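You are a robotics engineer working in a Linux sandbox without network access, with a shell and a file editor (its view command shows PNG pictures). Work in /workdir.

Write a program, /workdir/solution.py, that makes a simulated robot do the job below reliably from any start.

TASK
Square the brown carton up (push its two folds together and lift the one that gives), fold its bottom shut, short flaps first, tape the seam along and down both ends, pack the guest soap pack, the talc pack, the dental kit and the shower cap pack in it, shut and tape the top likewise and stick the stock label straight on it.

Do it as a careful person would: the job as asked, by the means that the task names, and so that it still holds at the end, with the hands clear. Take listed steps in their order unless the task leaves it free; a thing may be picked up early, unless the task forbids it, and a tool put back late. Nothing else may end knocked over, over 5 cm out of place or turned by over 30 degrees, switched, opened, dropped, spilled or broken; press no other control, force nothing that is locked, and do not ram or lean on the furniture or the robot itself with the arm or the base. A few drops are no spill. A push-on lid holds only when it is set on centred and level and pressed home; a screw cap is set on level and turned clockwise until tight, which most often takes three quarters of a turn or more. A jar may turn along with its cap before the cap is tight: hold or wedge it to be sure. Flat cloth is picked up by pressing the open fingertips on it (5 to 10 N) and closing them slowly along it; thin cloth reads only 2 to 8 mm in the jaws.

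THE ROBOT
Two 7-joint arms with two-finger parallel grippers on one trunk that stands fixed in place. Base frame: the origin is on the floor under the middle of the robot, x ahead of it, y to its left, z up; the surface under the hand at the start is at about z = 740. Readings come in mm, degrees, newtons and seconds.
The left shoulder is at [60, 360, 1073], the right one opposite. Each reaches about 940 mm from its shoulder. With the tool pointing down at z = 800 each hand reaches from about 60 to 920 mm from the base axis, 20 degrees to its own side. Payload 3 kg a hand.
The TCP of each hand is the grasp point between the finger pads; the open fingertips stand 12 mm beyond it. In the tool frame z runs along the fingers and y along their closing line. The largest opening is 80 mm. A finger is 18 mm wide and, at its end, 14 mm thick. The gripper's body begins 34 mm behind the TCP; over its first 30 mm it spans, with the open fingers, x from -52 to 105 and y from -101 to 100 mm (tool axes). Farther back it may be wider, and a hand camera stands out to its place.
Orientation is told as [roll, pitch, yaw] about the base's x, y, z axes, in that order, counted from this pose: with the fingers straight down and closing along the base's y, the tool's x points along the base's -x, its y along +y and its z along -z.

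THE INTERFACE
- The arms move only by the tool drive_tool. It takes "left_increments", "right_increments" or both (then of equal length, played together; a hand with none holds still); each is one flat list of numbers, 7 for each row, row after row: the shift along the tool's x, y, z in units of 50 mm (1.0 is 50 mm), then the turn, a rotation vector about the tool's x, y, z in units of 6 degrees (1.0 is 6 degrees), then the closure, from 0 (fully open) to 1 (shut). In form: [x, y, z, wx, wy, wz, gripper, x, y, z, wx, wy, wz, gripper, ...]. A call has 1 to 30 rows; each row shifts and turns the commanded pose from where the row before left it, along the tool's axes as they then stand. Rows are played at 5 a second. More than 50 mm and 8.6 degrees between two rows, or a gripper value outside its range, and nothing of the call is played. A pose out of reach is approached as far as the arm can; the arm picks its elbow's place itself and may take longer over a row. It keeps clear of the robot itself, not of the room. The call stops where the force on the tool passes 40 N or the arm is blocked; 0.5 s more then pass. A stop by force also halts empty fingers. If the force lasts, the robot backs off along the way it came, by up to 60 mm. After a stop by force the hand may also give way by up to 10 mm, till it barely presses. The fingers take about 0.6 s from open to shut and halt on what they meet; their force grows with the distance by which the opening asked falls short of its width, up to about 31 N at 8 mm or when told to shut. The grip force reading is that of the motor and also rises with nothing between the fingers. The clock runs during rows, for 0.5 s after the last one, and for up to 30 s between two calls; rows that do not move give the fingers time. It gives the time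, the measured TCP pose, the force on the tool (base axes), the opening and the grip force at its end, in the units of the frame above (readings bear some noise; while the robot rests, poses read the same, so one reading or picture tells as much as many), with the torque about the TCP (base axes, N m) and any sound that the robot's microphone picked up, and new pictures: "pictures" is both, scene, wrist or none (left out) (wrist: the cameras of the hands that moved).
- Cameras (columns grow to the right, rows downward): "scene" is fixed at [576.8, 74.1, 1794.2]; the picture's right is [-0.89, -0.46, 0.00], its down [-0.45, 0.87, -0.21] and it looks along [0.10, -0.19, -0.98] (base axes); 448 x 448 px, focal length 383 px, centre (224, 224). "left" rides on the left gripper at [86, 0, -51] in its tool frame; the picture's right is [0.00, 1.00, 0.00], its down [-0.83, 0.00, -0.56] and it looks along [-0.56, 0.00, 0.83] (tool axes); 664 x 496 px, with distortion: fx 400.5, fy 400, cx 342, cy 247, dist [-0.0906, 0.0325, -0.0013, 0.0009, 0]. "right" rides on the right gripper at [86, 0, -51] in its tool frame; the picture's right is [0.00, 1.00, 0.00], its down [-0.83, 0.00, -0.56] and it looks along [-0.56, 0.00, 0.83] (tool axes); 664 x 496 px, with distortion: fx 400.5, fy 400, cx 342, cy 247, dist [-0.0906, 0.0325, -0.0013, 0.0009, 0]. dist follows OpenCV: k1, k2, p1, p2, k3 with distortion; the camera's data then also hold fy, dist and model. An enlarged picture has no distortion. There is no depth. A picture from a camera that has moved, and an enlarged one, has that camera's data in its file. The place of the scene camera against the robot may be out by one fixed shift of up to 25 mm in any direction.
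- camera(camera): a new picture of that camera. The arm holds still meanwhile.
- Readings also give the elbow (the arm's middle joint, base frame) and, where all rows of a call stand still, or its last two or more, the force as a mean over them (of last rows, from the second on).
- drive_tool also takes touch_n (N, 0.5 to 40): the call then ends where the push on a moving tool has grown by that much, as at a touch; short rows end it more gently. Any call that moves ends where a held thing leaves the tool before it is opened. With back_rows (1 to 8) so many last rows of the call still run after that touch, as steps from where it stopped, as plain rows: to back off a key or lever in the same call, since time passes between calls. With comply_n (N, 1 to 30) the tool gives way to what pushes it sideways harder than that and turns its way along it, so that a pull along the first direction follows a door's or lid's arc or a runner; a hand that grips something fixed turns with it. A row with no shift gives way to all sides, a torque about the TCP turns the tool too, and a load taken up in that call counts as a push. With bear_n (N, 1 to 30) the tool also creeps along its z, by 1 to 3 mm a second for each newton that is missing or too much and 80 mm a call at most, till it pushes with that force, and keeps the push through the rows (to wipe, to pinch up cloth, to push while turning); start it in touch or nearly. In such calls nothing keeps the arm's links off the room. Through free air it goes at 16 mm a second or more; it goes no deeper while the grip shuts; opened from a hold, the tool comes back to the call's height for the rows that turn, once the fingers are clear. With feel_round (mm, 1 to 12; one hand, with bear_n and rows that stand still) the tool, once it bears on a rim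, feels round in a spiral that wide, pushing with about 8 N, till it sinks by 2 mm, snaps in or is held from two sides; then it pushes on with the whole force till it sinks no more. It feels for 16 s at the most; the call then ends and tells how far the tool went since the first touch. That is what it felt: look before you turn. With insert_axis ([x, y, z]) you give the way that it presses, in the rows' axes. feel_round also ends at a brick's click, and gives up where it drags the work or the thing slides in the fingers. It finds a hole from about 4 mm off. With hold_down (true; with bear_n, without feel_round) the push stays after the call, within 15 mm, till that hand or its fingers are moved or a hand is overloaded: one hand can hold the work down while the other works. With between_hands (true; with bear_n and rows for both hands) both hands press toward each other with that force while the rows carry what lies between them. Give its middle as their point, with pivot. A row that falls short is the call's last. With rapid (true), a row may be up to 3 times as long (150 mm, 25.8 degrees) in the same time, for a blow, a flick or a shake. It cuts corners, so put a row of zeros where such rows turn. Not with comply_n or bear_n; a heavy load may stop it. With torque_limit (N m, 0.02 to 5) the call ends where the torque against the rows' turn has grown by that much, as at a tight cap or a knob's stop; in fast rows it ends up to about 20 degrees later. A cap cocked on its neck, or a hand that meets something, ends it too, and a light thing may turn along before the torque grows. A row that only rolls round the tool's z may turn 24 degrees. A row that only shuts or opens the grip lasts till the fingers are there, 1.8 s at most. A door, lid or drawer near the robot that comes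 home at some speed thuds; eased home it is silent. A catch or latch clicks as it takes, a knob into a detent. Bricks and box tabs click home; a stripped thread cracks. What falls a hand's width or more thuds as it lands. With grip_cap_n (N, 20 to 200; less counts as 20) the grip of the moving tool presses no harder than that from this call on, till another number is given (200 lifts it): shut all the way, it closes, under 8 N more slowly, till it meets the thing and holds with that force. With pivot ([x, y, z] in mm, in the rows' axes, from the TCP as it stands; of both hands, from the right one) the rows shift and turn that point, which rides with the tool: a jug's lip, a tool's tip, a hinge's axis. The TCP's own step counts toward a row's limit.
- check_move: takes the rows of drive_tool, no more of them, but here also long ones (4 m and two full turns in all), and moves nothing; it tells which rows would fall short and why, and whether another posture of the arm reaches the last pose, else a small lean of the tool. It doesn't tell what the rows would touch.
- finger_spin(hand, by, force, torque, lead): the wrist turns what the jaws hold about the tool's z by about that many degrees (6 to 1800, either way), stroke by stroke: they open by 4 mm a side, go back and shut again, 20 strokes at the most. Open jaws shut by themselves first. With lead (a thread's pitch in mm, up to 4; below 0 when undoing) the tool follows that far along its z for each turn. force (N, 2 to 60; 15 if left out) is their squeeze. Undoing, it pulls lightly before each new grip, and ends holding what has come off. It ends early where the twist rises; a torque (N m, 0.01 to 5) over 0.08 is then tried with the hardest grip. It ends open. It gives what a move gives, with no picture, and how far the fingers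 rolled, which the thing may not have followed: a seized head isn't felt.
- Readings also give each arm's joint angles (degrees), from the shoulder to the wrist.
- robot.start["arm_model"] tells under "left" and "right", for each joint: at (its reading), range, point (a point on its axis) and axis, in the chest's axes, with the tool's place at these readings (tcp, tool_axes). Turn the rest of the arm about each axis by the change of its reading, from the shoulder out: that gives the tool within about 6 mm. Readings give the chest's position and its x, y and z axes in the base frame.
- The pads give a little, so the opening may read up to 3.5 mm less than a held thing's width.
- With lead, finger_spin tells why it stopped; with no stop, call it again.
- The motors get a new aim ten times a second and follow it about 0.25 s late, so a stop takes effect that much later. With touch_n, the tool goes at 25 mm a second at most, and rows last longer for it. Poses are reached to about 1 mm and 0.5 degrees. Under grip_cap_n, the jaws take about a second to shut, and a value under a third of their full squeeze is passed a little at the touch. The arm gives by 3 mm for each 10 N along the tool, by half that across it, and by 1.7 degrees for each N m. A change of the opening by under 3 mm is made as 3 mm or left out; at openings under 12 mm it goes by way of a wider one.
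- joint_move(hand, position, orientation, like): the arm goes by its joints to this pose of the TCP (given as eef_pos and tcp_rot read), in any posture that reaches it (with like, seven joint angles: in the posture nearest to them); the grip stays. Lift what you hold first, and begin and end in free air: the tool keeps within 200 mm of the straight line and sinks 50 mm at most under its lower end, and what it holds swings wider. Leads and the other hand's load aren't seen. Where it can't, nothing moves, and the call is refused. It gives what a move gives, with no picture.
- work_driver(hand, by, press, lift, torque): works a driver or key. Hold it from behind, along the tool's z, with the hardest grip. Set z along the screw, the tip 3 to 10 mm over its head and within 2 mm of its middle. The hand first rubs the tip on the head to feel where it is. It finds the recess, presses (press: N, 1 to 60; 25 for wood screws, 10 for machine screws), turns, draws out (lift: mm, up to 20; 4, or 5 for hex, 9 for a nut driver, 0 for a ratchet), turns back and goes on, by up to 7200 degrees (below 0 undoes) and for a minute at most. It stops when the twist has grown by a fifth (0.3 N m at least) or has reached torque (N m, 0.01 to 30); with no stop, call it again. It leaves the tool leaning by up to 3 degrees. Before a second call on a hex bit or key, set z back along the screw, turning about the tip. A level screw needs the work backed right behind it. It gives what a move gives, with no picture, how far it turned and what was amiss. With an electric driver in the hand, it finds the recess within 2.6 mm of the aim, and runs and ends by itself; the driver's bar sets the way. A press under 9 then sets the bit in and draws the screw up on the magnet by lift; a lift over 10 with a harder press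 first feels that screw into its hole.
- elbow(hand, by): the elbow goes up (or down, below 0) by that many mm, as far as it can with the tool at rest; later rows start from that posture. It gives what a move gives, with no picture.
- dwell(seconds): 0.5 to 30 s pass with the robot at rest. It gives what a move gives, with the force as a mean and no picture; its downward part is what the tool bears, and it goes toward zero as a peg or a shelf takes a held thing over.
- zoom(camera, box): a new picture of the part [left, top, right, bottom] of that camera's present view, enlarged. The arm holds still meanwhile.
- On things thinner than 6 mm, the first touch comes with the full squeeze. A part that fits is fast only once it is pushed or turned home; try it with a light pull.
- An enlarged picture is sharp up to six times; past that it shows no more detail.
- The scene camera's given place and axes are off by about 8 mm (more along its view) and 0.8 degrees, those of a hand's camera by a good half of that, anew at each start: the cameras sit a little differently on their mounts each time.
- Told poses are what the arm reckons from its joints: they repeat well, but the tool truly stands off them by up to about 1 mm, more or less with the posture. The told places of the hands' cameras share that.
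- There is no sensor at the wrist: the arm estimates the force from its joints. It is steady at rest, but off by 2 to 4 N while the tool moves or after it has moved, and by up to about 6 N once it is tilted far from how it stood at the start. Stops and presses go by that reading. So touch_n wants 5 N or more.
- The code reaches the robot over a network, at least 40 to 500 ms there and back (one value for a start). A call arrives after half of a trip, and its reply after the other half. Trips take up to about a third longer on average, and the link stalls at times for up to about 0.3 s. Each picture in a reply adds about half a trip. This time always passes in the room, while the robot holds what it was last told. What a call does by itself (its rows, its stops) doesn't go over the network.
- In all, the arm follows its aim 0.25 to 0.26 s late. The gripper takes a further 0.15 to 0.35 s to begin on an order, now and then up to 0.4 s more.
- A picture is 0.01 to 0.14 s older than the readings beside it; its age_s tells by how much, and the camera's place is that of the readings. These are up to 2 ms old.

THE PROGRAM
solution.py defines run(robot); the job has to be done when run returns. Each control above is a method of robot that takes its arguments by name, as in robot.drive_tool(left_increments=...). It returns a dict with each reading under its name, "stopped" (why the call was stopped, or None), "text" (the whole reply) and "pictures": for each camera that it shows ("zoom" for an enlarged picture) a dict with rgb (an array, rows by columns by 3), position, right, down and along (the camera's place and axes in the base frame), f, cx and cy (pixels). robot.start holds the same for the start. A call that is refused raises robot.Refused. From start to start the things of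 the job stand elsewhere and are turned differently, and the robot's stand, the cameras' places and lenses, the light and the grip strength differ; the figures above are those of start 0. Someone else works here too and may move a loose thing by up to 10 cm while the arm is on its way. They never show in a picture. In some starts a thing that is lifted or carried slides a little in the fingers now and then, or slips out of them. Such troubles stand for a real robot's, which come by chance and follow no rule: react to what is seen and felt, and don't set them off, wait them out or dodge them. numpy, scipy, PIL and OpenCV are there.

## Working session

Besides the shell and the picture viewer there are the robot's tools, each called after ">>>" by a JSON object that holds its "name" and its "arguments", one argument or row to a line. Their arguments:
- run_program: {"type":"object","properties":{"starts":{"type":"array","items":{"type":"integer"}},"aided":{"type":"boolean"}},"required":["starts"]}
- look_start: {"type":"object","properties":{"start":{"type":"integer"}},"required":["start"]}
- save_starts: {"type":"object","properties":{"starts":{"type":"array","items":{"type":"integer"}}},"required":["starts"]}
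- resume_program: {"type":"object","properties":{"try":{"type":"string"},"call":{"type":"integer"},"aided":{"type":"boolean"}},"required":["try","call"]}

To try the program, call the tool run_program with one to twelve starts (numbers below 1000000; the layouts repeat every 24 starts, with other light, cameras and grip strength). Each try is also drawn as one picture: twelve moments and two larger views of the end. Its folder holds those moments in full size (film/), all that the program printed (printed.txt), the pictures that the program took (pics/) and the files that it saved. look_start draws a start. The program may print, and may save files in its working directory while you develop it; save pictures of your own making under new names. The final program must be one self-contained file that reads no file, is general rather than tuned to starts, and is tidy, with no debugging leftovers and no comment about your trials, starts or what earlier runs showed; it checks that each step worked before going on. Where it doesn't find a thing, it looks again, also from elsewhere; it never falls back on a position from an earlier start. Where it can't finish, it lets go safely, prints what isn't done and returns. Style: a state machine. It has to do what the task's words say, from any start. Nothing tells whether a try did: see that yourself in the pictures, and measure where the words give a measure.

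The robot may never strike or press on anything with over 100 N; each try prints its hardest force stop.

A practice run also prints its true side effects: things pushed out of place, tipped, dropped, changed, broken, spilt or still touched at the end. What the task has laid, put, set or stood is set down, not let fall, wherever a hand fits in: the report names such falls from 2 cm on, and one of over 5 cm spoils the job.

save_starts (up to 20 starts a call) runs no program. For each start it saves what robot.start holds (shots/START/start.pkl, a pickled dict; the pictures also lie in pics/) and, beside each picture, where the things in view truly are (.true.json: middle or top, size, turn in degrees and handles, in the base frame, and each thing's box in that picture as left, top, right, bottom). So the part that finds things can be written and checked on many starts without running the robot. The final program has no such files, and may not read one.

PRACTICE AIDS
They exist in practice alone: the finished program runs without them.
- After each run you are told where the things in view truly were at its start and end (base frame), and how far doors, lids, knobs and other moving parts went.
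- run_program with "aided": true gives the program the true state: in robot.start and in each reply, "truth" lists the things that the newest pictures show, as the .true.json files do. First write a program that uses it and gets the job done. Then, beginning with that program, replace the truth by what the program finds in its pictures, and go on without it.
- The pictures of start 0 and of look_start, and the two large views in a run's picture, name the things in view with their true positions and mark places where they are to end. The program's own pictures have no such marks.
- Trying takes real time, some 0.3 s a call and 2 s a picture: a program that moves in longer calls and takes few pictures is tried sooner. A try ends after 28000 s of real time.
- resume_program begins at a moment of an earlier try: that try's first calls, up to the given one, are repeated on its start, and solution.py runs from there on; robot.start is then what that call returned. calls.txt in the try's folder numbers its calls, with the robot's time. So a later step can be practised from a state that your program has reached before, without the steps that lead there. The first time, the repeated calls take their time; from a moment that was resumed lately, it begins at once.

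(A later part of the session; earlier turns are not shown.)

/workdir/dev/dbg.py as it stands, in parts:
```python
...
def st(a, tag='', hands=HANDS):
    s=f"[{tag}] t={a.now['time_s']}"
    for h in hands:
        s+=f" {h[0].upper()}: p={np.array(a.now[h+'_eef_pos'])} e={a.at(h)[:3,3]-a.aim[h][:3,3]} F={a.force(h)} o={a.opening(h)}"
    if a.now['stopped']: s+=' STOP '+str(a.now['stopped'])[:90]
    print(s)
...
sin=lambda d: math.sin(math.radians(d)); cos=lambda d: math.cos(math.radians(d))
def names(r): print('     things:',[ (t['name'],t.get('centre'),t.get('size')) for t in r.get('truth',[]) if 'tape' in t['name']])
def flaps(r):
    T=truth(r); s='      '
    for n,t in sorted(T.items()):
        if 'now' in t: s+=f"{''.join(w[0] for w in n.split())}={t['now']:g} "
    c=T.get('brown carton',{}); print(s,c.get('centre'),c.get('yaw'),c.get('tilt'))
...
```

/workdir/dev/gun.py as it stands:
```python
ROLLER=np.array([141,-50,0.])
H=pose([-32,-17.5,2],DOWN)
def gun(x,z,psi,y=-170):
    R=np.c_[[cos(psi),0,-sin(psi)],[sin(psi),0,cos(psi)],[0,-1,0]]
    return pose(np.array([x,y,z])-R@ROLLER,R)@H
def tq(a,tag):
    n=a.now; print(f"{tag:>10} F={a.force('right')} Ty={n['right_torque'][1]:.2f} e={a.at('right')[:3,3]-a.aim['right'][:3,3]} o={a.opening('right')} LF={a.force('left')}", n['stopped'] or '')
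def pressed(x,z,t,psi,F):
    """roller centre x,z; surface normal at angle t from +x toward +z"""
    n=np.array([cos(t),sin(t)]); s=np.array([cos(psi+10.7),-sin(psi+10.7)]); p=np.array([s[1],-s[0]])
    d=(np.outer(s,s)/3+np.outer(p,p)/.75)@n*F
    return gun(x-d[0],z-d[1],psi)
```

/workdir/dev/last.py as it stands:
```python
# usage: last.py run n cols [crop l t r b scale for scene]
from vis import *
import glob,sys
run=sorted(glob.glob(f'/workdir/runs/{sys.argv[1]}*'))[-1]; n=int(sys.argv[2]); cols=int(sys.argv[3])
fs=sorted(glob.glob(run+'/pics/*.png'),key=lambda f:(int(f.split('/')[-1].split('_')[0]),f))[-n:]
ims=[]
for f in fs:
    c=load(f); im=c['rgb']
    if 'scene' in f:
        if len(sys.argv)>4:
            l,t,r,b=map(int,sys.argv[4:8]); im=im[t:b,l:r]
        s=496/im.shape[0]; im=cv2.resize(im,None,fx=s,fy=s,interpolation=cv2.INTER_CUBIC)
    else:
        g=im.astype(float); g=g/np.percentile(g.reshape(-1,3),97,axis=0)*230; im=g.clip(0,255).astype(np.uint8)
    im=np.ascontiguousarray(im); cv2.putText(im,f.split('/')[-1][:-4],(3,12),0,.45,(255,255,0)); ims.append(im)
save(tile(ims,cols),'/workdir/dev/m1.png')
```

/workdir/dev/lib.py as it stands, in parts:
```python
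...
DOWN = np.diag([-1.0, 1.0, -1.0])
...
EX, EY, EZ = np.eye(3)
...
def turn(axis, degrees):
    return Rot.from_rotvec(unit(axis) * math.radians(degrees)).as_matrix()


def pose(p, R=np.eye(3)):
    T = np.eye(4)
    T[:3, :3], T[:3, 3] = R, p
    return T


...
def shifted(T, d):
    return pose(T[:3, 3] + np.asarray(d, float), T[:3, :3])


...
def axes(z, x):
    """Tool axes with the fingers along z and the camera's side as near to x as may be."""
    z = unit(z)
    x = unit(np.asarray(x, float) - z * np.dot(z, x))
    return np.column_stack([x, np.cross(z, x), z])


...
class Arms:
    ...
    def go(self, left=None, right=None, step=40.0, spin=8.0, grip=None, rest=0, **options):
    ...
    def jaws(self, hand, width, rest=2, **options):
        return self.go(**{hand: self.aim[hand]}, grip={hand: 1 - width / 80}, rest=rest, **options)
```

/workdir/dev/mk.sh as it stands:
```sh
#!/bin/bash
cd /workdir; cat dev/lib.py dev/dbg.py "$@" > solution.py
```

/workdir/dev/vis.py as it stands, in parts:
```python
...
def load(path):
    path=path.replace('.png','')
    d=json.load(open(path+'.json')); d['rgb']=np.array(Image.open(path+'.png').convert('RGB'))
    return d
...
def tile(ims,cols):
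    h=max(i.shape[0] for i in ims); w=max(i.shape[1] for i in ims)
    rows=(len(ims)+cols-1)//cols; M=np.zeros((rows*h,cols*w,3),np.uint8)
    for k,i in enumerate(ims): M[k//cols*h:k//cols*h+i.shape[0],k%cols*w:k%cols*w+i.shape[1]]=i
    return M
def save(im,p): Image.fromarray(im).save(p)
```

>>> {"name": "resume_program", "arguments": {
  "try": "038_start6",
  "call": 248,
  "aided": true
}}

```text
start 6: the program ran to its end; ended at 722 s after 22 calls; force stops 0; side effects: gc carton back top is still touched; gc carton front top is still touched; gc gun is still touched; picture: runs/043_start6/film.png
truly, at the start (base frame, mm): brown carton middle [594.0, -94.0, 742.0], turned -78.0 degrees; guest soap pack middle [638.0, 109.0, 756.0], turned 29.0 degrees; brown carton inside top [551.0, -104.0, 818.0], turned -78.0 degrees; talc pack middle [518.0, 127.0, 757.0], turned -121.0 degrees; dental kit middle [556.0, 240.0, 754.0], turned -16.0 degrees; shower cap pack middle [693.0, 293.0, 754.0], turned 89.0 degrees; stock label middle [818.0, 93.0, 815.0], turned -61.0 degrees; brown carton back bottom flap middle [538.0, -259.0, 751.0], turned to 0.0 degrees (shut 90.0, open 0.0); brown carton back wall middle [625.0, -241.0, 751.0], turned to 178.0 degrees (shut 90.0, open 0.0); brown carton front bottom flap middle [508.0, -113.0, 742.0], turned to 0.0 degrees (shut 90.0, open 0.0); brown carton left bottom flap middle [504.0, -78.0, 748.0], turned to 0.0 degrees (shut 90.0, open 0.0); brown carton left wall middle [587.0, -60.0, 748.0], turned to 2.0 degrees (shut 90.0, open 0.0); brown carton back top flap middle [712.0, -223.0, 751.0], turned to 0.0 degrees (shut 90.0, open 0.0); brown carton front top flap middle [681.0, -76.0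, 742.0], turned to 0.0 degrees (shut 90.0, open 0.0); brown carton left top flap middle [670.0, -43.0, 748.0], turned to 0.0 degrees (shut 90.0, open 0.0); blue tape gun middle [701.0, -497.0, 769.0], turned 4.0 degrees
truly, at the end (base frame, mm): brown carton middle [602.0, -87.0, 792.0], turned -1.0 degrees; dental kit middle [599.0, -170.0, 817.0], turned 87.0 degrees; stock label middle [818.0, 93.0, 815.0], turned -61.0 degrees; brown carton left top flap middle [528.0, -162.0, 839.0], turned to 89.6 degrees (shut 90.0, open 0.0); blue tape gun middle [821.0, -163.0, 962.0], turned 45.0 degrees; brown carton left wall middle [490.0, -161.0, 792.0], turned to 89.2 degrees (shut 90.0, open 0.0); brown carton back top flap middle [601.0, -203.0, 844.0], turned to 87.8 degrees (shut 90.0, open 0.0); brown carton front top flap middle [601.0, -125.0, 844.0], turned to 88.6 degrees (shut 90.0, open 0.0); brown carton left bottom flap middle [528.0, -162.0, 750.0], turned to 96.7 degrees (shut 90.0, open 0.0); brown carton back wall middle [601.0, -241.0, 792.0], turned to 90.8 degrees (shut 90.0, open 0.0); brown carton front bottom flap middle [601.0, -125.0, 742.0], turned to 90.0 degrees (shut 90.0, open 0.0); brown carton right top flap middle [675.0, -166.0, 839.0], turned to 89.6 degrees (shut 90.0, open 0.0); brown carton right bottom flap middle [675.0, -166.0, 745.0], turned to 89.7 degrees (shut 90.0, open 0.0); brown carton right wall middle [713.0, -167.0, 792.0], turned to 89.2 degrees (shut 90.0, open 0.0); leaflet middle [1046.0, -147.0, 873.0], turned -88.0 degrees; label feeder middle [840.0, 106.0, 777.0], turned -61.0 degrees
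truly, parts that move: brown carton back bottom flap turns from 90 (shut) to 0 (open) degrees: 0 at the start, 0 to 90 on the way, 90 at the end; brown carton back wall turns from 90 (shut) to 0 (open) degrees: 178 at the start, 90.8 to 178 on the way, 90.8 at the end; brown carton front bottom flap turns from 90 (shut) to 0 (open) degrees: 0 at the start, 0 to 90 on the way, 90 at the end; brown carton left bottom flap turns from 90 (shut) to 0 (open) degrees: 0 at the start, 0 to 97.1 on the way, 96.7 at the end; brown carton left wall turns from 90 (shut) to 0 (open) degrees: 2 at the start, 2 to 89.2 on the way, 89.2 at the end; brown carton back top flap turns from 90 (shut) to 0 (open) degrees: 0 at the start, -37.2 to 87.9 on the way, 87.8 at the end; brown carton front top flap turns from 90 (shut) to 0 (open) degrees: 0 at the start, -36.8 to 88.6 on the way, 88.6 at the end; brown carton left top flap turns from 90 (shut) to 0 (open) degrees: 0 at the start, 0 to 141.9 on the way, 89.6 at the end
[grasp] t=686.3 L: p=[ 512.8 -170.9  861.1] e=[-0.1  0.3 -0.9] F=[-0.4 -0.4  9.9] o=39.5 R: p=[ 683.1 -523.5  771.8] e=[ 0.5 -0.3  0.8] F=[-1.6  0.   3. ] o=22.0
         gun in hand [-31.6  17.8   3. ] 5.0 0
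         gun in hand [-31.7  17.2   2.5] 5.0 1
      near F=[-0.9  0.7 -4.5] Ty=0.17 e=[ 0.9  0.4 -1.1] o=22.0 LF=[-0.4 -0.2  9.6] 
         gun in hand [-32.   16.9   2.7] 45.0 90
tilt err [-0.2 -0.3 -0.2]
     x 130 F=[ 0.   1.2 -4.9] Ty=0.14 e=[ 1.   0.8 -1.1] o=22.0 LF=[-0.4 -0.3  9.6] 
     x 127 F=[-2.  1. -5.] Ty=0.29 e=[ 1.   0.4 -0.8] o=22.0 LF=[-0.3 -0.3  9.5] 
     z -42 F=[-1.4  0.9 -4.7] Ty=0.25 e=[ 0.8  0.7 -1.4] o=22.0 LF=[-0.4 -0.3  9.5] 
     z -36 F=[-0.6 -0.1 -5.1] Ty=0.15 e=[ 0.7  0.7 -1.6] o=22.0 LF=[-0.4 -0.3  9.6] 
     z -30 F=[-1.1  0.6 -6.1] Ty=0.30 e=[ 0.4  1.1 -0.8] o=22.0 LF=[-0.3 -0.3  9.6] 
     z -24 F=[-1.3 -0.4 -6.2] Ty=0.29 e=[ 0.4  0.  -1.2] o=22.0 LF=[-0.4 -0.3  9.6] 
     x 127 F=[-1.4 -0.4 -6.2] Ty=0.29 e=[ 0.4  0.  -1.2] o=22.0 LF=[-0.4 -0.3  9.6] 
     x 131 F=[-2.5 -1.3 -4.2] Ty=0.32 e=[ 0.2  0.7 -1.7] o=22.0 LF=[-0.3 -0.3  9.6] 
     x 135 F=[-2.1 -0.2 -4.3] Ty=0.17 e=[ 0.4  0.6 -1.3] o=22.0 LF=[-0.4 -0.3  9.6] 
     x 139 F=[-2.7  0.  -3.9] Ty=0.20 e=[ 0.5  0.6 -1.2] o=22.0 LF=[-0.4 -0.2  9.7] 
     x 143 F=[-2.5 -0.4 -4.7] Ty=0.19 e=[ 0.4  0.5 -0.5] o=22.0 LF=[-0.5 -0.4  9.6] 
     x 147 F=[-1.8  0.1 -4.9] Ty=0.23 e=[ 0.6  0.2 -1.4] o=22.0 LF=[-0.5 -0.4  9.7] 
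     x 151 F=[-2.7 -0.  -4.8] Ty=0.17 e=[ 0.7  0.6 -0.7] o=22.0 LF=[-0.4 -0.2  9.7] 
     x 156 F=[-1.7  0.4 -4.7] Ty=0.20 e=[ 0.5  0.8 -1.2] o=22.0 LF=[-0.5 -0.4  9.6] 
     x 162 F=[-2.9  1.6 -4.1] Ty=0.31 e=[ 0.4  0.5 -0.9] o=22.0 LF=[-0.4 -0.3  9.6] 
     x 170 F=[-2.3 -0.4 -4.7] Ty=0.13 e=[ 1.   0.5 -0.9] o=22.0 LF=[-0.4 -0.3  9.6] 
         gun in hand [-32.5  16.7   3. ] 45.0 90
```

```bash
cd /workdir/dev; python3 - <<'E'
from vis import *
import glob
fs=sorted(glob.glob('/workdir/runs/043_start6/pics/*_right.png'))[-5:]
print(fs)
ims=[load(f)['rgb'] for f in fs]
ims=[cv2.convertScaleAbs(i,alpha=1.5) for i in ims]
save(tile([ims[0],ims[1],ims[3],ims[4]],2),'m1.png')
E
```

```text
['/workdir/runs/043_start6/pics/322_right.png', '/workdir/runs/043_start6/pics/324_right.png', '/workdir/runs/043_start6/pics/325_right.png', '/workdir/runs/043_start6/pics/326_right.png', '/workdir/runs/043_start6/pics/343_right.png']
```

View /workdir/dev/m1.png

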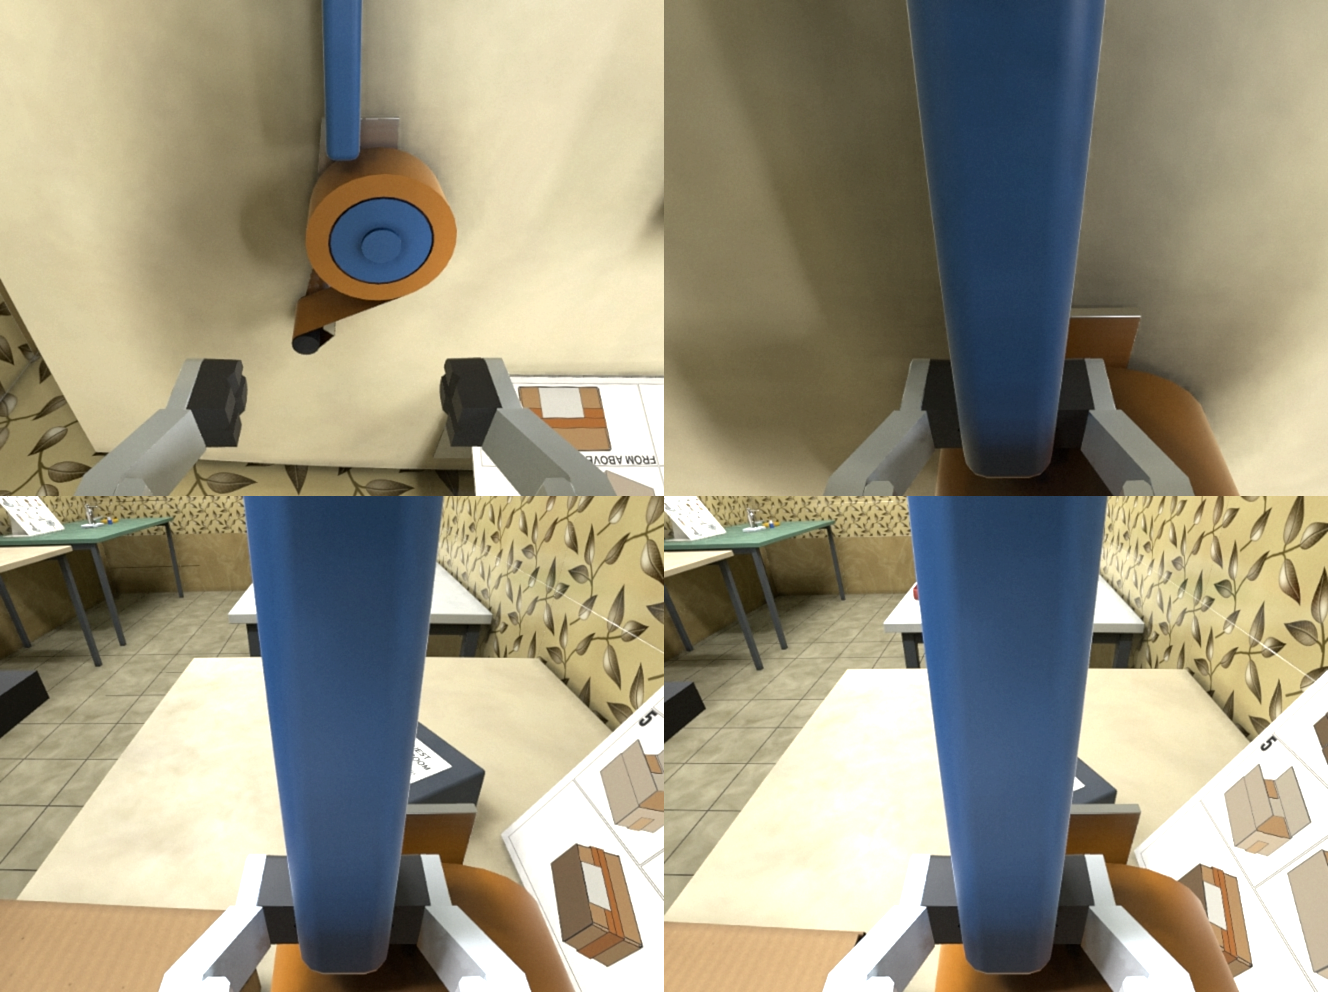

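```bash
cd /workdir; grep -n "" runs/043_start6/calls.txt | sed -n '248,258p'; cat > dev/e32.py <<'E'
def heard(r): return ' '.join(l for l in r['text'].split('\n') if l.startswith('heard'))
def run(robot):
    a=Arms(robot); a.grip['left']=.5; a.grip['right']=1
    print([k for k in robot.start if k not in ('pictures',)])
    cx,cy,Z=601.5,-164,845
    g=lambda x,z,p: gun(cx+x,Z+z,p,cy)
    for x in (130,127,124,121,118,115,112):
        r=a.go(right=g(x,-48,90),step=3,rest=2); tq(a,f'x {x}')
        if 'rip' in heard(r): break
    print([k for k in r if k not in ('pictures',)])
    x-=3; a.go(right=g(x,-48,90),step=3,rest=2); tq(a,f'x {x}')
    for z in (-42,-36,-30,-24):
        a.go(right=g(x,z,90),step=3,rest=2); tq(a,f'z {z}')
    for x in (127,131,135,139,143,147,151,156,162,170):
        r=a.go(right=g(x,z,90),step=3,rest=2); tq(a,f'x {x}')
        if 'snap' in heard(r): break
E
dev/mk.sh dev/gun.py dev/e32.py
```

```text
248:248 678.4 s drive_tool
249:249 681.6 s drive_tool
250:250 684.4 s drive_tool
251:251 686.3 s drive_tool
252:252 689.6 s drive_tool
253:253 696.6 s drive_tool
254:254 698.7 s drive_tool
255:255 700.0 s drive_tool
256:256 701.5 s drive_tool
257:257 703.0 s drive_tool
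258:258 704.5 s drive_tool
```

>>> {"name": "resume_program", "arguments": {
  "try": "043_start6",
  "call": 253,
  "aided": true
}}

```text
start 6: the program ran to its end; ended at 727 s after 20 calls; force stops 0; side effects: gc carton back top is still touched; gc carton front top is still touched; gc gun is still touched; picture: runs/044_start6/film.png
truly, at the start (base frame, mm): brown carton middle [594.0, -94.0, 742.0], turned -78.0 degrees; guest soap pack middle [638.0, 109.0, 756.0], turned 29.0 degrees; brown carton inside top [551.0, -104.0, 818.0], turned -78.0 degrees; talc pack middle [518.0, 127.0, 757.0], turned -121.0 degrees; dental kit middle [556.0, 240.0, 754.0], turned -16.0 degrees; shower cap pack middle [693.0, 293.0, 754.0], turned 89.0 degrees; stock label middle [818.0, 93.0, 815.0], turned -61.0 degrees; brown carton back bottom flap middle [538.0, -259.0, 751.0], turned to 0.0 degrees (shut 90.0, open 0.0); brown carton back wall middle [625.0, -241.0, 751.0], turned to 178.0 degrees (shut 90.0, open 0.0); brown carton front bottom flap middle [508.0, -113.0, 742.0], turned to 0.0 degrees (shut 90.0, open 0.0); brown carton left bottom flap middle [504.0, -78.0, 748.0], turned to 0.0 degrees (shut 90.0, open 0.0); brown carton left wall middle [587.0, -60.0, 748.0], turned to 2.0 degrees (shut 90.0, open 0.0); brown carton back top flap middle [712.0, -223.0, 751.0], turned to 0.0 degrees (shut 90.0, open 0.0); brown carton front top flap middle [681.0, -76.0, 742.0], turned to 0.0 degrees (shut 90.0, open 0.0); brown carton left top flap middle [670.0, -43.0, 748.0], turned to 0.0 degrees (shut 90.0, open 0.0); blue tape gun middle [701.0, -497.0, 769.0], turned 4.0 degrees
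truly, at the end (base frame, mm): brown carton middle [602.0, -87.0, 792.0], turned -1.0 degrees; dental kit middle [599.0, -170.0, 817.0], turned 87.0 degrees; stock label middle [818.0, 93.0, 815.0], turned -61.0 degrees; brown carton left top flap middle [527.0, -162.0, 839.0], turned to 89.6 degrees (shut 90.0, open 0.0); blue tape gun middle [821.0, -163.0, 962.0], turned 96.0 degrees; brown carton left wall middle [489.0, -162.0, 792.0], turned to 89.2 degrees (shut 90.0, open 0.0); brown carton back top flap middle [601.0, -203.0, 844.0], turned to 88.0 degrees (shut 90.0, open 0.0); brown carton front top flap middle [601.0, -125.0, 844.0], turned to 88.7 degrees (shut 90.0, open 0.0); brown carton left bottom flap middle [527.0, -162.0, 750.0], turned to 96.7 degrees (shut 90.0, open 0.0); brown carton back wall middle [600.0, -241.0, 792.0], turned to 90.8 degrees (shut 90.0, open 0.0); brown carton right top flap middle [674.0, -166.0, 839.0], turned to 89.6 degrees (shut 90.0, open 0.0); brown carton right wall middle [713.0, -166.0, 792.0], turned to 89.2 degrees (shut 90.0, open 0.0); leaflet middle [1046.0, -147.0, 873.0], turned -88.0 degrees; label feeder middle [840.0, 106.0, 777.0], turned -61.0 degrees
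truly, parts that move: brown carton back bottom flap turns from 90 (shut) to 0 (open) degrees: 0 at the start, 0 to 90 on the way, 90 at the end; brown carton back wall turns from 90 (shut) to 0 (open) degrees: 178 at the start, 90.8 to 178 on the way, 90.8 at the end; brown carton front bottom flap turns from 90 (shut) to 0 (open) degrees: 0 at the start, 0 to 0 on the way, 0 at the end; brown carton left bottom flap turns from 90 (shut) to 0 (open) degrees: 0 at the start, 0 to 96.8 on the way, 96.7 at the end; brown carton left wall turns from 90 (shut) to 0 (open) degrees: 2 at the start, 2 to 89.2 on the way, 89.2 at the end; brown carton back top flap turns from 90 (shut) to 0 (open) degrees: 0 at the start, 0 to 88 on the way, 88 at the end; brown carton front top flap turns from 90 (shut) to 0 (open) degrees: 0 at the start, 0 to 88.7 on the way, 88.7 at the end; brown carton left top flap turns from 90 (shut) to 0 (open) degrees: 0 at the start, 0 to 89.6 on the way, 89.6 at the end
'right_opening', 'right_grip_force', 'right_joint angles', 'right_elbow', "right joints allow a turn about the tool's z of", 'chest position', 'chest axes', 'hardest press of base, trunk or arm so far', 'stops so far', 'truth', 'arm_model']
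     x 130 F=[-0.4  1.1 -4.5] Ty=0.09 e=[ 0.5 -0.1  0. ] o=22.0 LF=[-0.3 -0.3  9.6] 
     x 127 F=[-1.9  1.1 -4.8] Ty=0.28 e=[ 0.6 -0.3  0.3] o=22.0 LF=[-0.3 -0.3  9.6] 
     x 124 F=[ 0.2  0.1 -4. ] Ty=-0.11 e=[0.7 0.2 0.7] o=22.0 LF=[-0.4 -0.3  9.6] 
     x 121 F=[ 2.4  0.8 -4.2] Ty=-0.42 e=[ 1.5 -0.3  0.4] o=22.0 LF=[-0.6 -0.2  9.7] 
     TEXT heard: rip
     x 118 F=[ 3.5  0.  -4.2] Ty=-0.60 e=[ 1.7 -0.4  0.2] o=22.0 LF=[-1.4  0.1  9.8] 
['stopped', 'text', 'time_s', 'left_eef_pos', 'left_tcp_rot', 'left_contact_force', 'left_mean force', 'left_torque', 'left_opening', 'left_grip_force', 'left_joint angles', 'left_elbow', 'right_eef_pos', 'right_tcp_rot', 'right_contact_force', 'right_mean force', 'right_torque', 'right_opening', 'right_grip_force', 'right_joint angles', 'right_elbow', "right joints allow a turn about the tool's z of", 'chest position', 'chest axes', 'heard', 'hardest press of base, trunk or arm so far', 'stops so far', 'truth']
     x 115 F=[ 3.9  0.5 -4. ] Ty=-0.77 e=[ 1.9 -0.6  0.5] o=22.2 LF=[-1.6  0.1  9.8] 
     z -42 F=[ 3.3  0.5 -5.7] Ty=-0.61 e=[ 1.7 -1.1  0.9] o=22.2 LF=[-1.7  0.2  9.8] 
     TEXT heard: rip
     z -36 F=[ 2.7  0.2 -5.1] Ty=-0.48 e=[ 1.8 -0.5  0.1] o=22.2 LF=[-1.7  0.1  9.8] 
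     z -30 F=[ 3.9  1.2 -6.1] Ty=-0.74 e=[ 1.2 -1.2  0.3] o=22.2 LF=[-1.8  0.2  9.9] 
     z -24 F=[ 2.4  0.4 -6.2] Ty=-0.53 e=[ 1.4 -0.8  0. ] o=22.2 LF=[-1.9  0.2  9.9] 
     x 127 F=[-2.7 -0.6 -4.5] Ty=0.17 e=[ 0.4 -0.3  0. ] o=22.0 LF=[-1.6 -0.   9.7] 
     x 131 F=[-2.   0.2 -4. ] Ty=0.22 e=[ 0.4 -0.1  0. ] o=22.0 LF=[-1.6  0.   9.7] 
     x 135 F=[-2.3  1.2 -4.3] Ty=0.07 e=[0.  0.1 0.1] o=22.0 LF=[-1.6 -0.   9.7] 
     x 139 F=[-2.4  0.5 -4.8] Ty=0.16 e=[ 0.2  0.2 -0.3] o=22.0 LF=[-1.6 -0.1  9.6] 
     x 143 F=[-2.7  0.9 -3.8] Ty=0.20 e=[ 0.1 -0.2 -0.1] o=22.0 LF=[-1.6 -0.   9.7] 
     x 147 F=[-2.3  0.5 -4.8] Ty=0.10 e=[ 0.5  0.3 -0.1] o=22.0 LF=[-1.6 -0.   9.6] 
     x 151 F=[-2.8  0.4 -4.7] Ty=0.12 e=[0.1 0.  0.4] o=22.0 LF=[-1.6 -0.1  9.7] 
     x 156 F=[-2.5 -0.8 -4.7] Ty=0.16 e=[-0.1  0.3  0.3] o=22.0 LF=[-1.5 -0.   9.6] 
     x 162 F=[-2.9 -0.6 -5.4] Ty=0.16 e=[ 0.   0.3 -0.3] o=22.0 LF=[-1.5 -0.   9.6] 
     x 170 F=[-1.8  0.5 -3.6] Ty=0.22 e=[ 0.3 -0.5  0.4] o=22.0 LF=[-1.6 -0.   9.7]
```

```bash
cd /workdir; cat > dev/e33.py <<'E'
def heard(r): return str(r.get('heard',''))
def run(robot):
    a=Arms(robot); a.grip['left']=.5; a.grip['right']=1
    cx,cy,Z=601,-164,845
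    g=lambda x,z,p: gun(cx+x,Z+z,p,cy)
    a.go(right=g(130,-48,90),step=3,rest=2); tq(a,'free')
    a.go(right=g(115,-48,90),step=3,rest=2); tq(a,'on')
    a.go(right=g(115,-20,90),step=4,rest=1); tq(a,'wall')
    a.go(right=[g(134,-18,90),g(134,8,90),g(122,20,85),g(104,20,80)],step=6,rest=2); tq(a,'over')
    for z in (12,9,7):
        a.go(right=g(104,z,80),step=3,rest=2); tq(a,f'z {z}')
    a.go(right=g(31,7,80),step=8,rest=2); tq(a,'top')
    R=axes([0,-sin(45),-cos(45)],EY)
    side=lambda z: pose(np.array([cx+21,cy+55,Z+z])-R@[0,0,4],R)
    a.go(left=[shifted(a.aim['left'],[-10,0,40]),shifted(a.aim['left'],[-10,150,80]),shifted(side(39),[0,40,20]),side(24)],grip={'left':0})
    a.go(left=side(5),step=5,rest=2); tq(a,'left on')
    for x,z,p in ((-19,7,75),(-60,6.5,65),(-102,6,55)):
        a.go(right=g(x,z,p),step=8,spin=3,rest=2); tq(a,f'top {x}')
    a.go(right=[g(-106,19,48),g(-124,17,38),g(-135,2,33),g(-135,-21,33)],step=6,spin=3,rest=2); tq(a,'rim')
    for x in (-127,-123,-120):
        a.go(right=g(x,-21,33),step=3,rest=2); tq(a,f'x {x}')
    a.go(right=g(x,-52,33),step=4,rest=2); tq(a,'down')
    for p in (40,44,48,52):
        r=a.go(right=g(x,-52,p),spin=2,rest=2); tq(a,f'psi {p}')
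        if 'snap' in heard(r): break
    a.go(right=g(-160,-52,p),step=8,rest=2); tq(a,'away'); print(a.now['right_joint angles'])
    a.go(left=[shifted(a.aim['left'],[0,0,40]),shifted(a.aim['left'],[0,200,100])])
    G=pose([713,-503,769],turn(EZ,5))
    a.go(right=[g(-170,60,60),shifted(g(-170,100,60),[0,-160,0]),shifted(G@H,[0,0,250])])
    a.go(right=[shifted(G@H,[0,0,30])])
    a.go(right=shifted(G@H,[0,0,0]),step=6,rest=2); st(a,'down')
    a.jaws('right',56); a.go(right=shifted(G@H,[0,0,250]),pictures='scene'); flaps(a.now); names(a.now)
    a.go(left=pose([620,200,1020],DOWN))
    a.go(right=pose([450,-165,930],DOWN),pictures='wrist')
    a.go(right=[pose([600,-300,1000],turn(EZ,-90)@DOWN),pose([750,-165,930],turn(EZ,-180)@DOWN)],pictures='wrist')
E
dev/mk.sh dev/gun.py dev/e33.py
```

```text
(no output)
```

>>> {"name": "resume_program", "arguments": {
  "try": "043_start6",
  "call": 253,
  "aided": true
}}

```text
start 6: the program ran to its end; ended at 784 s after 32 calls; force stops 0; side effects: none; picture: runs/045_start6/film.png
truly, at the start (base frame, mm): brown carton middle [594.0, -94.0, 742.0], turned -78.0 degrees; guest soap pack middle [638.0, 109.0, 756.0], turned 29.0 degrees; brown carton inside top [551.0, -104.0, 818.0], turned -78.0 degrees; talc pack middle [518.0, 127.0, 757.0], turned -121.0 degrees; dental kit middle [556.0, 240.0, 754.0], turned -16.0 degrees; shower cap pack middle [693.0, 293.0, 754.0], turned 89.0 degrees; stock label middle [818.0, 93.0, 815.0], turned -61.0 degrees; brown carton back bottom flap middle [538.0, -259.0, 751.0], turned to 0.0 degrees (shut 90.0, open 0.0); brown carton back wall middle [625.0, -241.0, 751.0], turned to 178.0 degrees (shut 90.0, open 0.0); brown carton front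 bottom flap middle [508.0, -113.0, 742.0], turned to 0.0 degrees (shut 90.0, open 0.0); brown carton left bottom flap middle [504.0, -78.0, 748.0], turned to 0.0 degrees (shut 90.0, open 0.0); brown carton left wall middle [587.0, -60.0, 748.0], turned to 2.0 degrees (shut 90.0, open 0.0); brown carton back top flap middle [712.0, -223.0, 751.0], turned to 0.0 degrees (shut 90.0, open 0.0); brown carton front top flap middle [681.0, -76.0, 742.0], turned to 0.0 degrees (shut 90.0, open 0.0); brown carton left top flap middle [670.0, -43.0, 748.0], turned to 0.0 degrees (shut 90.0, open 0.0); blue tape gun middle [701.0, -497.0, 769.0], turned 4.0 degrees
truly, at the end (base frame, mm): brown carton middle [603.0, -87.0, 792.0], turned -1.0 degrees; stock label middle [818.0, 93.0, 815.0], turned -61.0 degrees; brown carton right top flap middle [676.0, -166.0, 839.0], turned to 90.0 degrees (shut 90.0, open 0.0); brown carton right wall middle [714.0, -166.0, 792.0], turned to 89.3 degrees (shut 90.0, open 0.0); brown carton back top flap middle [603.0, -203.0, 843.0], turned to 90.2 degrees (shut 90.0, open 0.0); brown carton front top flap middle [602.0, -125.0, 843.0], turned to 90.3 degrees (shut 90.0, open 0.0); brown carton back wall middle [602.0, -241.0, 792.0], turned to 90.7 degrees (shut 90.0, open 0.0); brown carton left top flap middle [529.0, -162.0, 839.0], turned to 90.0 degrees (shut 90.0, open 0.0); brown carton left bottom flap middle [529.0, -162.0, 750.0], turned to 96.7 degrees (shut 90.0, open 0.0); brown carton left wall middle [491.0, -162.0, 792.0], turned to 89.3 degrees (shut 90.0, open 0.0); leaflet middle [1046.0, -147.0, 873.0], turned -88.0 degrees; label feeder middle [840.0, 106.0, 777.0], turned -61.0 degrees; blue tape gun middle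 [716.0, -503.0, 769.0], turned 5.0 degrees
truly, parts that move: brown carton back bottom flap turns from 90 (shut) to 0 (open) degrees: 0 at the start, 0 to 0 on the way, 0 at the end; brown carton back wall turns from 90 (shut) to 0 (open) degrees: 178 at the start, 90.7 to 178 on the way, 90.7 at the end; brown carton front bottom flap turns from 90 (shut) to 0 (open) degrees: 0 at the start, 0 to 0 on the way, 0 at the end; brown carton left bottom flap turns from 90 (shut) to 0 (open) degrees: 0 at the start, 0 to 96.7 on the way, 96.7 at the end; brown carton left wall turns from 90 (shut) to 0 (open) degrees: 2 at the start, 2 to 89.3 on the way, 89.3 at the end; brown carton back top flap turns from 90 (shut) to 0 (open) degrees: 0 at the start, 0 to 90.3 on the way, 90.2 at the end; brown carton front top flap turns from 90 (shut) to 0 (open) degrees: 0 at the start, 0 to 90.3 on the way, 90.3 at the end; brown carton left top flap turns from 90 (shut) to 0 (open) degrees: 0 at the start, 0 to 90.1 on the way, 90 at the end
      free F=[-1.1  0.6 -4.9] Ty=0.13 e=[0.4 0.5 0. ] o=22.0 LF=[-0.3 -0.3  9.6] 
     TEXT heard: rip
        on F=[ 4.8  0.3 -4. ] Ty=-0.69 e=[2.  0.2 1.1] o=22.2 LF=[-1.3  0.   9.9] 
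     TEXT heard: rip
      wall F=[ 3.2 -0.7 -6.1] Ty=-0.59 e=[ 1.9 -0.4  0.2] o=22.5 LF=[-1.6  0.1  9.8] 
      over F=[-0.9 -0.8 -4.2] Ty=0.29 e=[ 0.6 -0.1 -0. ] o=22.0 LF=[-1.3 -0.   9.6] 
     TEXT heard: rip
      z 12 F=[-1.1 -0.3  1.2] Ty=0.20 e=[0.4 0.4 1. ] o=22.0 LF=[-0.3 -1.6  6.8] 
       z 9 F=[-1.6 -0.1  8.1] Ty=0.22 e=[0.4 0.6 3.7] o=22.0 LF=[-0.1 -1.5  6.3] 
       z 7 F=[-1.8 -0.6 13.7] Ty=0.29 e=[0.5 0.9 5.6] o=22.0 LF=[ 0.1 -1.6  6. ] 
     TEXT heard: rip, rip
       top F=[ 0.7  1.3 12.7] Ty=-0.20 e=[1.3 0.5 5.4] o=22.0 LF=[-0.1 -1.5  6. ] 
   left on F=[ 0.3  1.  11.3] Ty=-0.11 e=[0.8 0.5 5.5] o=22.0 LF=[-4.2  1.3 21.7] 
     TEXT heard: rip
   top -19 F=[-0.1  1.  10.8] Ty=-0.35 e=[0.9 0.  5.2] o=22.0 LF=[-4.1  1.2 21.8] 
     TEXT heard: rip
   top -60 F=[1.4 1.6 7.3] Ty=-0.56 e=[ 1.4 -0.7  3.9] o=22.2 LF=[-4.2  1.2 21.9] 
     TEXT heard: rip, rip
  top -102 F=[-0.6  0.2  3.7] Ty=-0.49 e=[ 0.5 -1.2  2.8] o=22.2 LF=[-4.2  1.3 21.9] 
       rim F=[-2.   1.  -3.7] Ty=0.34 e=[ 0.1 -1.4  1. ] o=22.0 LF=[-4.6  1.4 22.5] 
    x -127 F=[-2.4 -0.7 -5.1] Ty=0.34 e=[ 0.5 -0.7  1.4] o=22.0 LF=[-4.5  1.4 22.5] 
     TEXT heard: rip
    x -123 F=[-7.5  0.4 -4.7] Ty=0.68 e=[-1.4 -0.9  1.1] o=22.0 LF=[-4.4  1.3 22.4] 
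    x -120 F=[-9.4  0.1 -3.3] Ty=0.79 e=[-2.  -0.7  1.5] o=22.0 LF=[-2.3 -0.1 21.6] 
     TEXT heard: rip, snap, rip
      down F=[-7.   1.1 -2.4] Ty=0.83 e=[-1.4 -0.8  1.8] o=22.0 LF=[-2.2 -0.1 21.6] 
    psi 40 F=[-7.2  0.8 -4. ] Ty=0.84 e=[-0.8 -0.4  1.4] o=22.0 LF=[-2.1 -0.2 21.6] 
    psi 44 F=[-6.6  1.4 -4.7] Ty=0.87 e=[-0.5 -0.6  1.3] o=22.2 LF=[-2.1 -0.2 21.7] 
     TEXT heard: snap
    psi 48 F=[-7.1 -0.6 -5.8] Ty=0.78 e=[-0.1 -0.8  1.6] o=22.2 LF=[-2.  -0.3 21.7] 
      away F=[-1.8  2.  -5.3] Ty=0.37 e=[ 0.1 -1.3  1.8] o=22.0 LF=[-2.1 -0.3 21.8] 
[-46.6, 4.2, 43.1, 163.3, 85.8, 88.1, -28.2]
[down] t=762.8 L: p=[621.   94.4 949.2] e=[-1.   0.6 -3.6] F=[-0.2 -1.5  0.3] o=79.8 R: p=[ 684.6 -523.1  772.5] e=[2.  0.1 1.5] F=[-1.   0.6 -1.3] o=22.0
      btf=90.2 bw=90.7 ftf=90.3 lbf=96.7 ltf=90 lw=89.3 rtf=90 rw=89.3  [603.0, -87.0, 792.0] -1.0 90
     things: [('blue tape gun', [716.0, -503.0, 769.0], [307.0, 125.0, 58.0])]
```

```bash
cd /workdir/dev; python3 last.py 045 2 2
```

```text
(no output)
```

View /workdir/dev/m1.png

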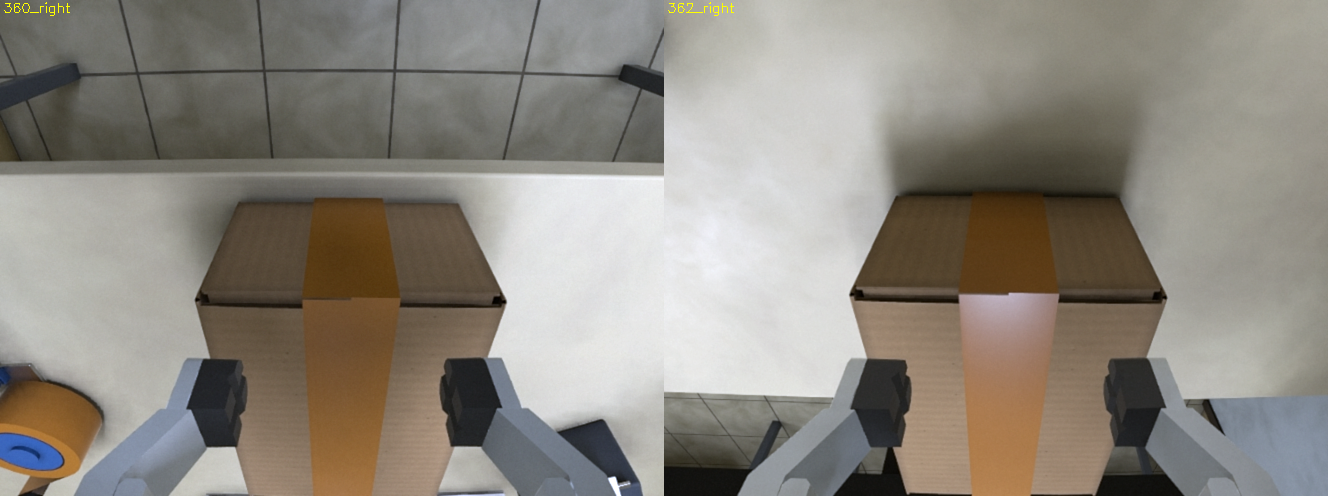

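```bash
cd /workdir/dev; python3 - <<'E'
from vis import *
ims=[]
for s in range(24):
    for h in (('left','right')[s%2],):
        c=load(f'/workdir/shots/{s}/pics/000_{h}')
        im=cv2.resize(c['rgb'],None,fx=.48,fy=.48,interpolation=cv2.INTER_AREA); cv2.putText(im,f'{s}{h[0]}',(3,14),0,.5,(255,255,0)); ims.append(im)
        if s<6: print({k:v for k,v in c.items() if k!='rgb'})
save(tile(ims,6),'m1.png')
E
```

```text
{'position': [538.6, 253.7, 1074.1], 'right': [0.001, 1.0, 0.0006], 'down': [0.828, -0.0012, 0.5608], 'along': [0.5608, -0.0, -0.828], 'f': 400.5, 'cx': 342.0, 'cy': 247.0, 'fy': 400.0, 'dist': [-0.0906, 0.0325, -0.0013, 0.0009, 0], 'model': 'radial', 'age_s': 0.023}
{'position': [387.0, -237.7, 1030.8], 'right': [-0.0004, 1.0, 0.0018], 'down': [0.8272, -0.0006, 0.5619], 'along': [0.5619, 0.0018, -0.8272], 'f': 400.5, 'cx': 342.0, 'cy': 247.0, 'fy': 400.0, 'dist': [-0.0906, 0.0325, -0.0013, 0.0009, 0], 'model': 'radial', 'age_s': 0.051}
{'position': [564.9, 124.9, 1126.2], 'right': [-0.0011, 1.0, -0.0012], 'down': [0.8273, 0.0015, 0.5617], 'along': [0.5617, -0.0004, -0.8273], 'f': 400.5, 'cx': 342.0, 'cy': 247.0, 'fy': 400.0, 'dist': [-0.0906, 0.0325, -0.0013, 0.0009, 0], 'model': 'radial', 'age_s': 0.042}
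{'position': [393.4, -205.4, 1028.8], 'right': [0.0001, 1.0, -0.0005], 'down': [0.828, 0.0002, 0.5608], 'along': [0.5608, -0.0005, -0.828], 'f': 400.5, 'cx': 342.0, 'cy': 247.0, 'fy': 400.0, 'dist': [-0.0906, 0.0325, -0.0013, 0.0009, 0], 'model': 'radial', 'age_s': 0.019}
{'position': [540.5, 213.0, 1034.8], 'right': [-0.0008, 1.0, -0.0001], 'down': [0.8262, 0.0007, 0.5632], 'along': [0.5632, 0.0003, -0.8262], 'f': 400.5, 'cx': 342.0, 'cy': 247.0, 'fy': 400.0, 'dist': [-0.0906, 0.0325, -0.0013, 0.0009, 0], 'model': 'radial', 'age_s': 0.029}
{'position': [441.0, -286.2, 1075.4], 'right': [-0.0001, 1.0, 0.0017], 'down': [0.8266, -0.0009, 0.5628], 'along': [0.5627, 0.0015, -0.8266], 'f': 400.5, 'cx': 342.0, 'cy': 247.0, 'fy': 400.0, 'dist': [-0.0906, 0.0325, -0.0013, 0.0009, 0], 'model': 'radial', 'age_s': 0.117}
```

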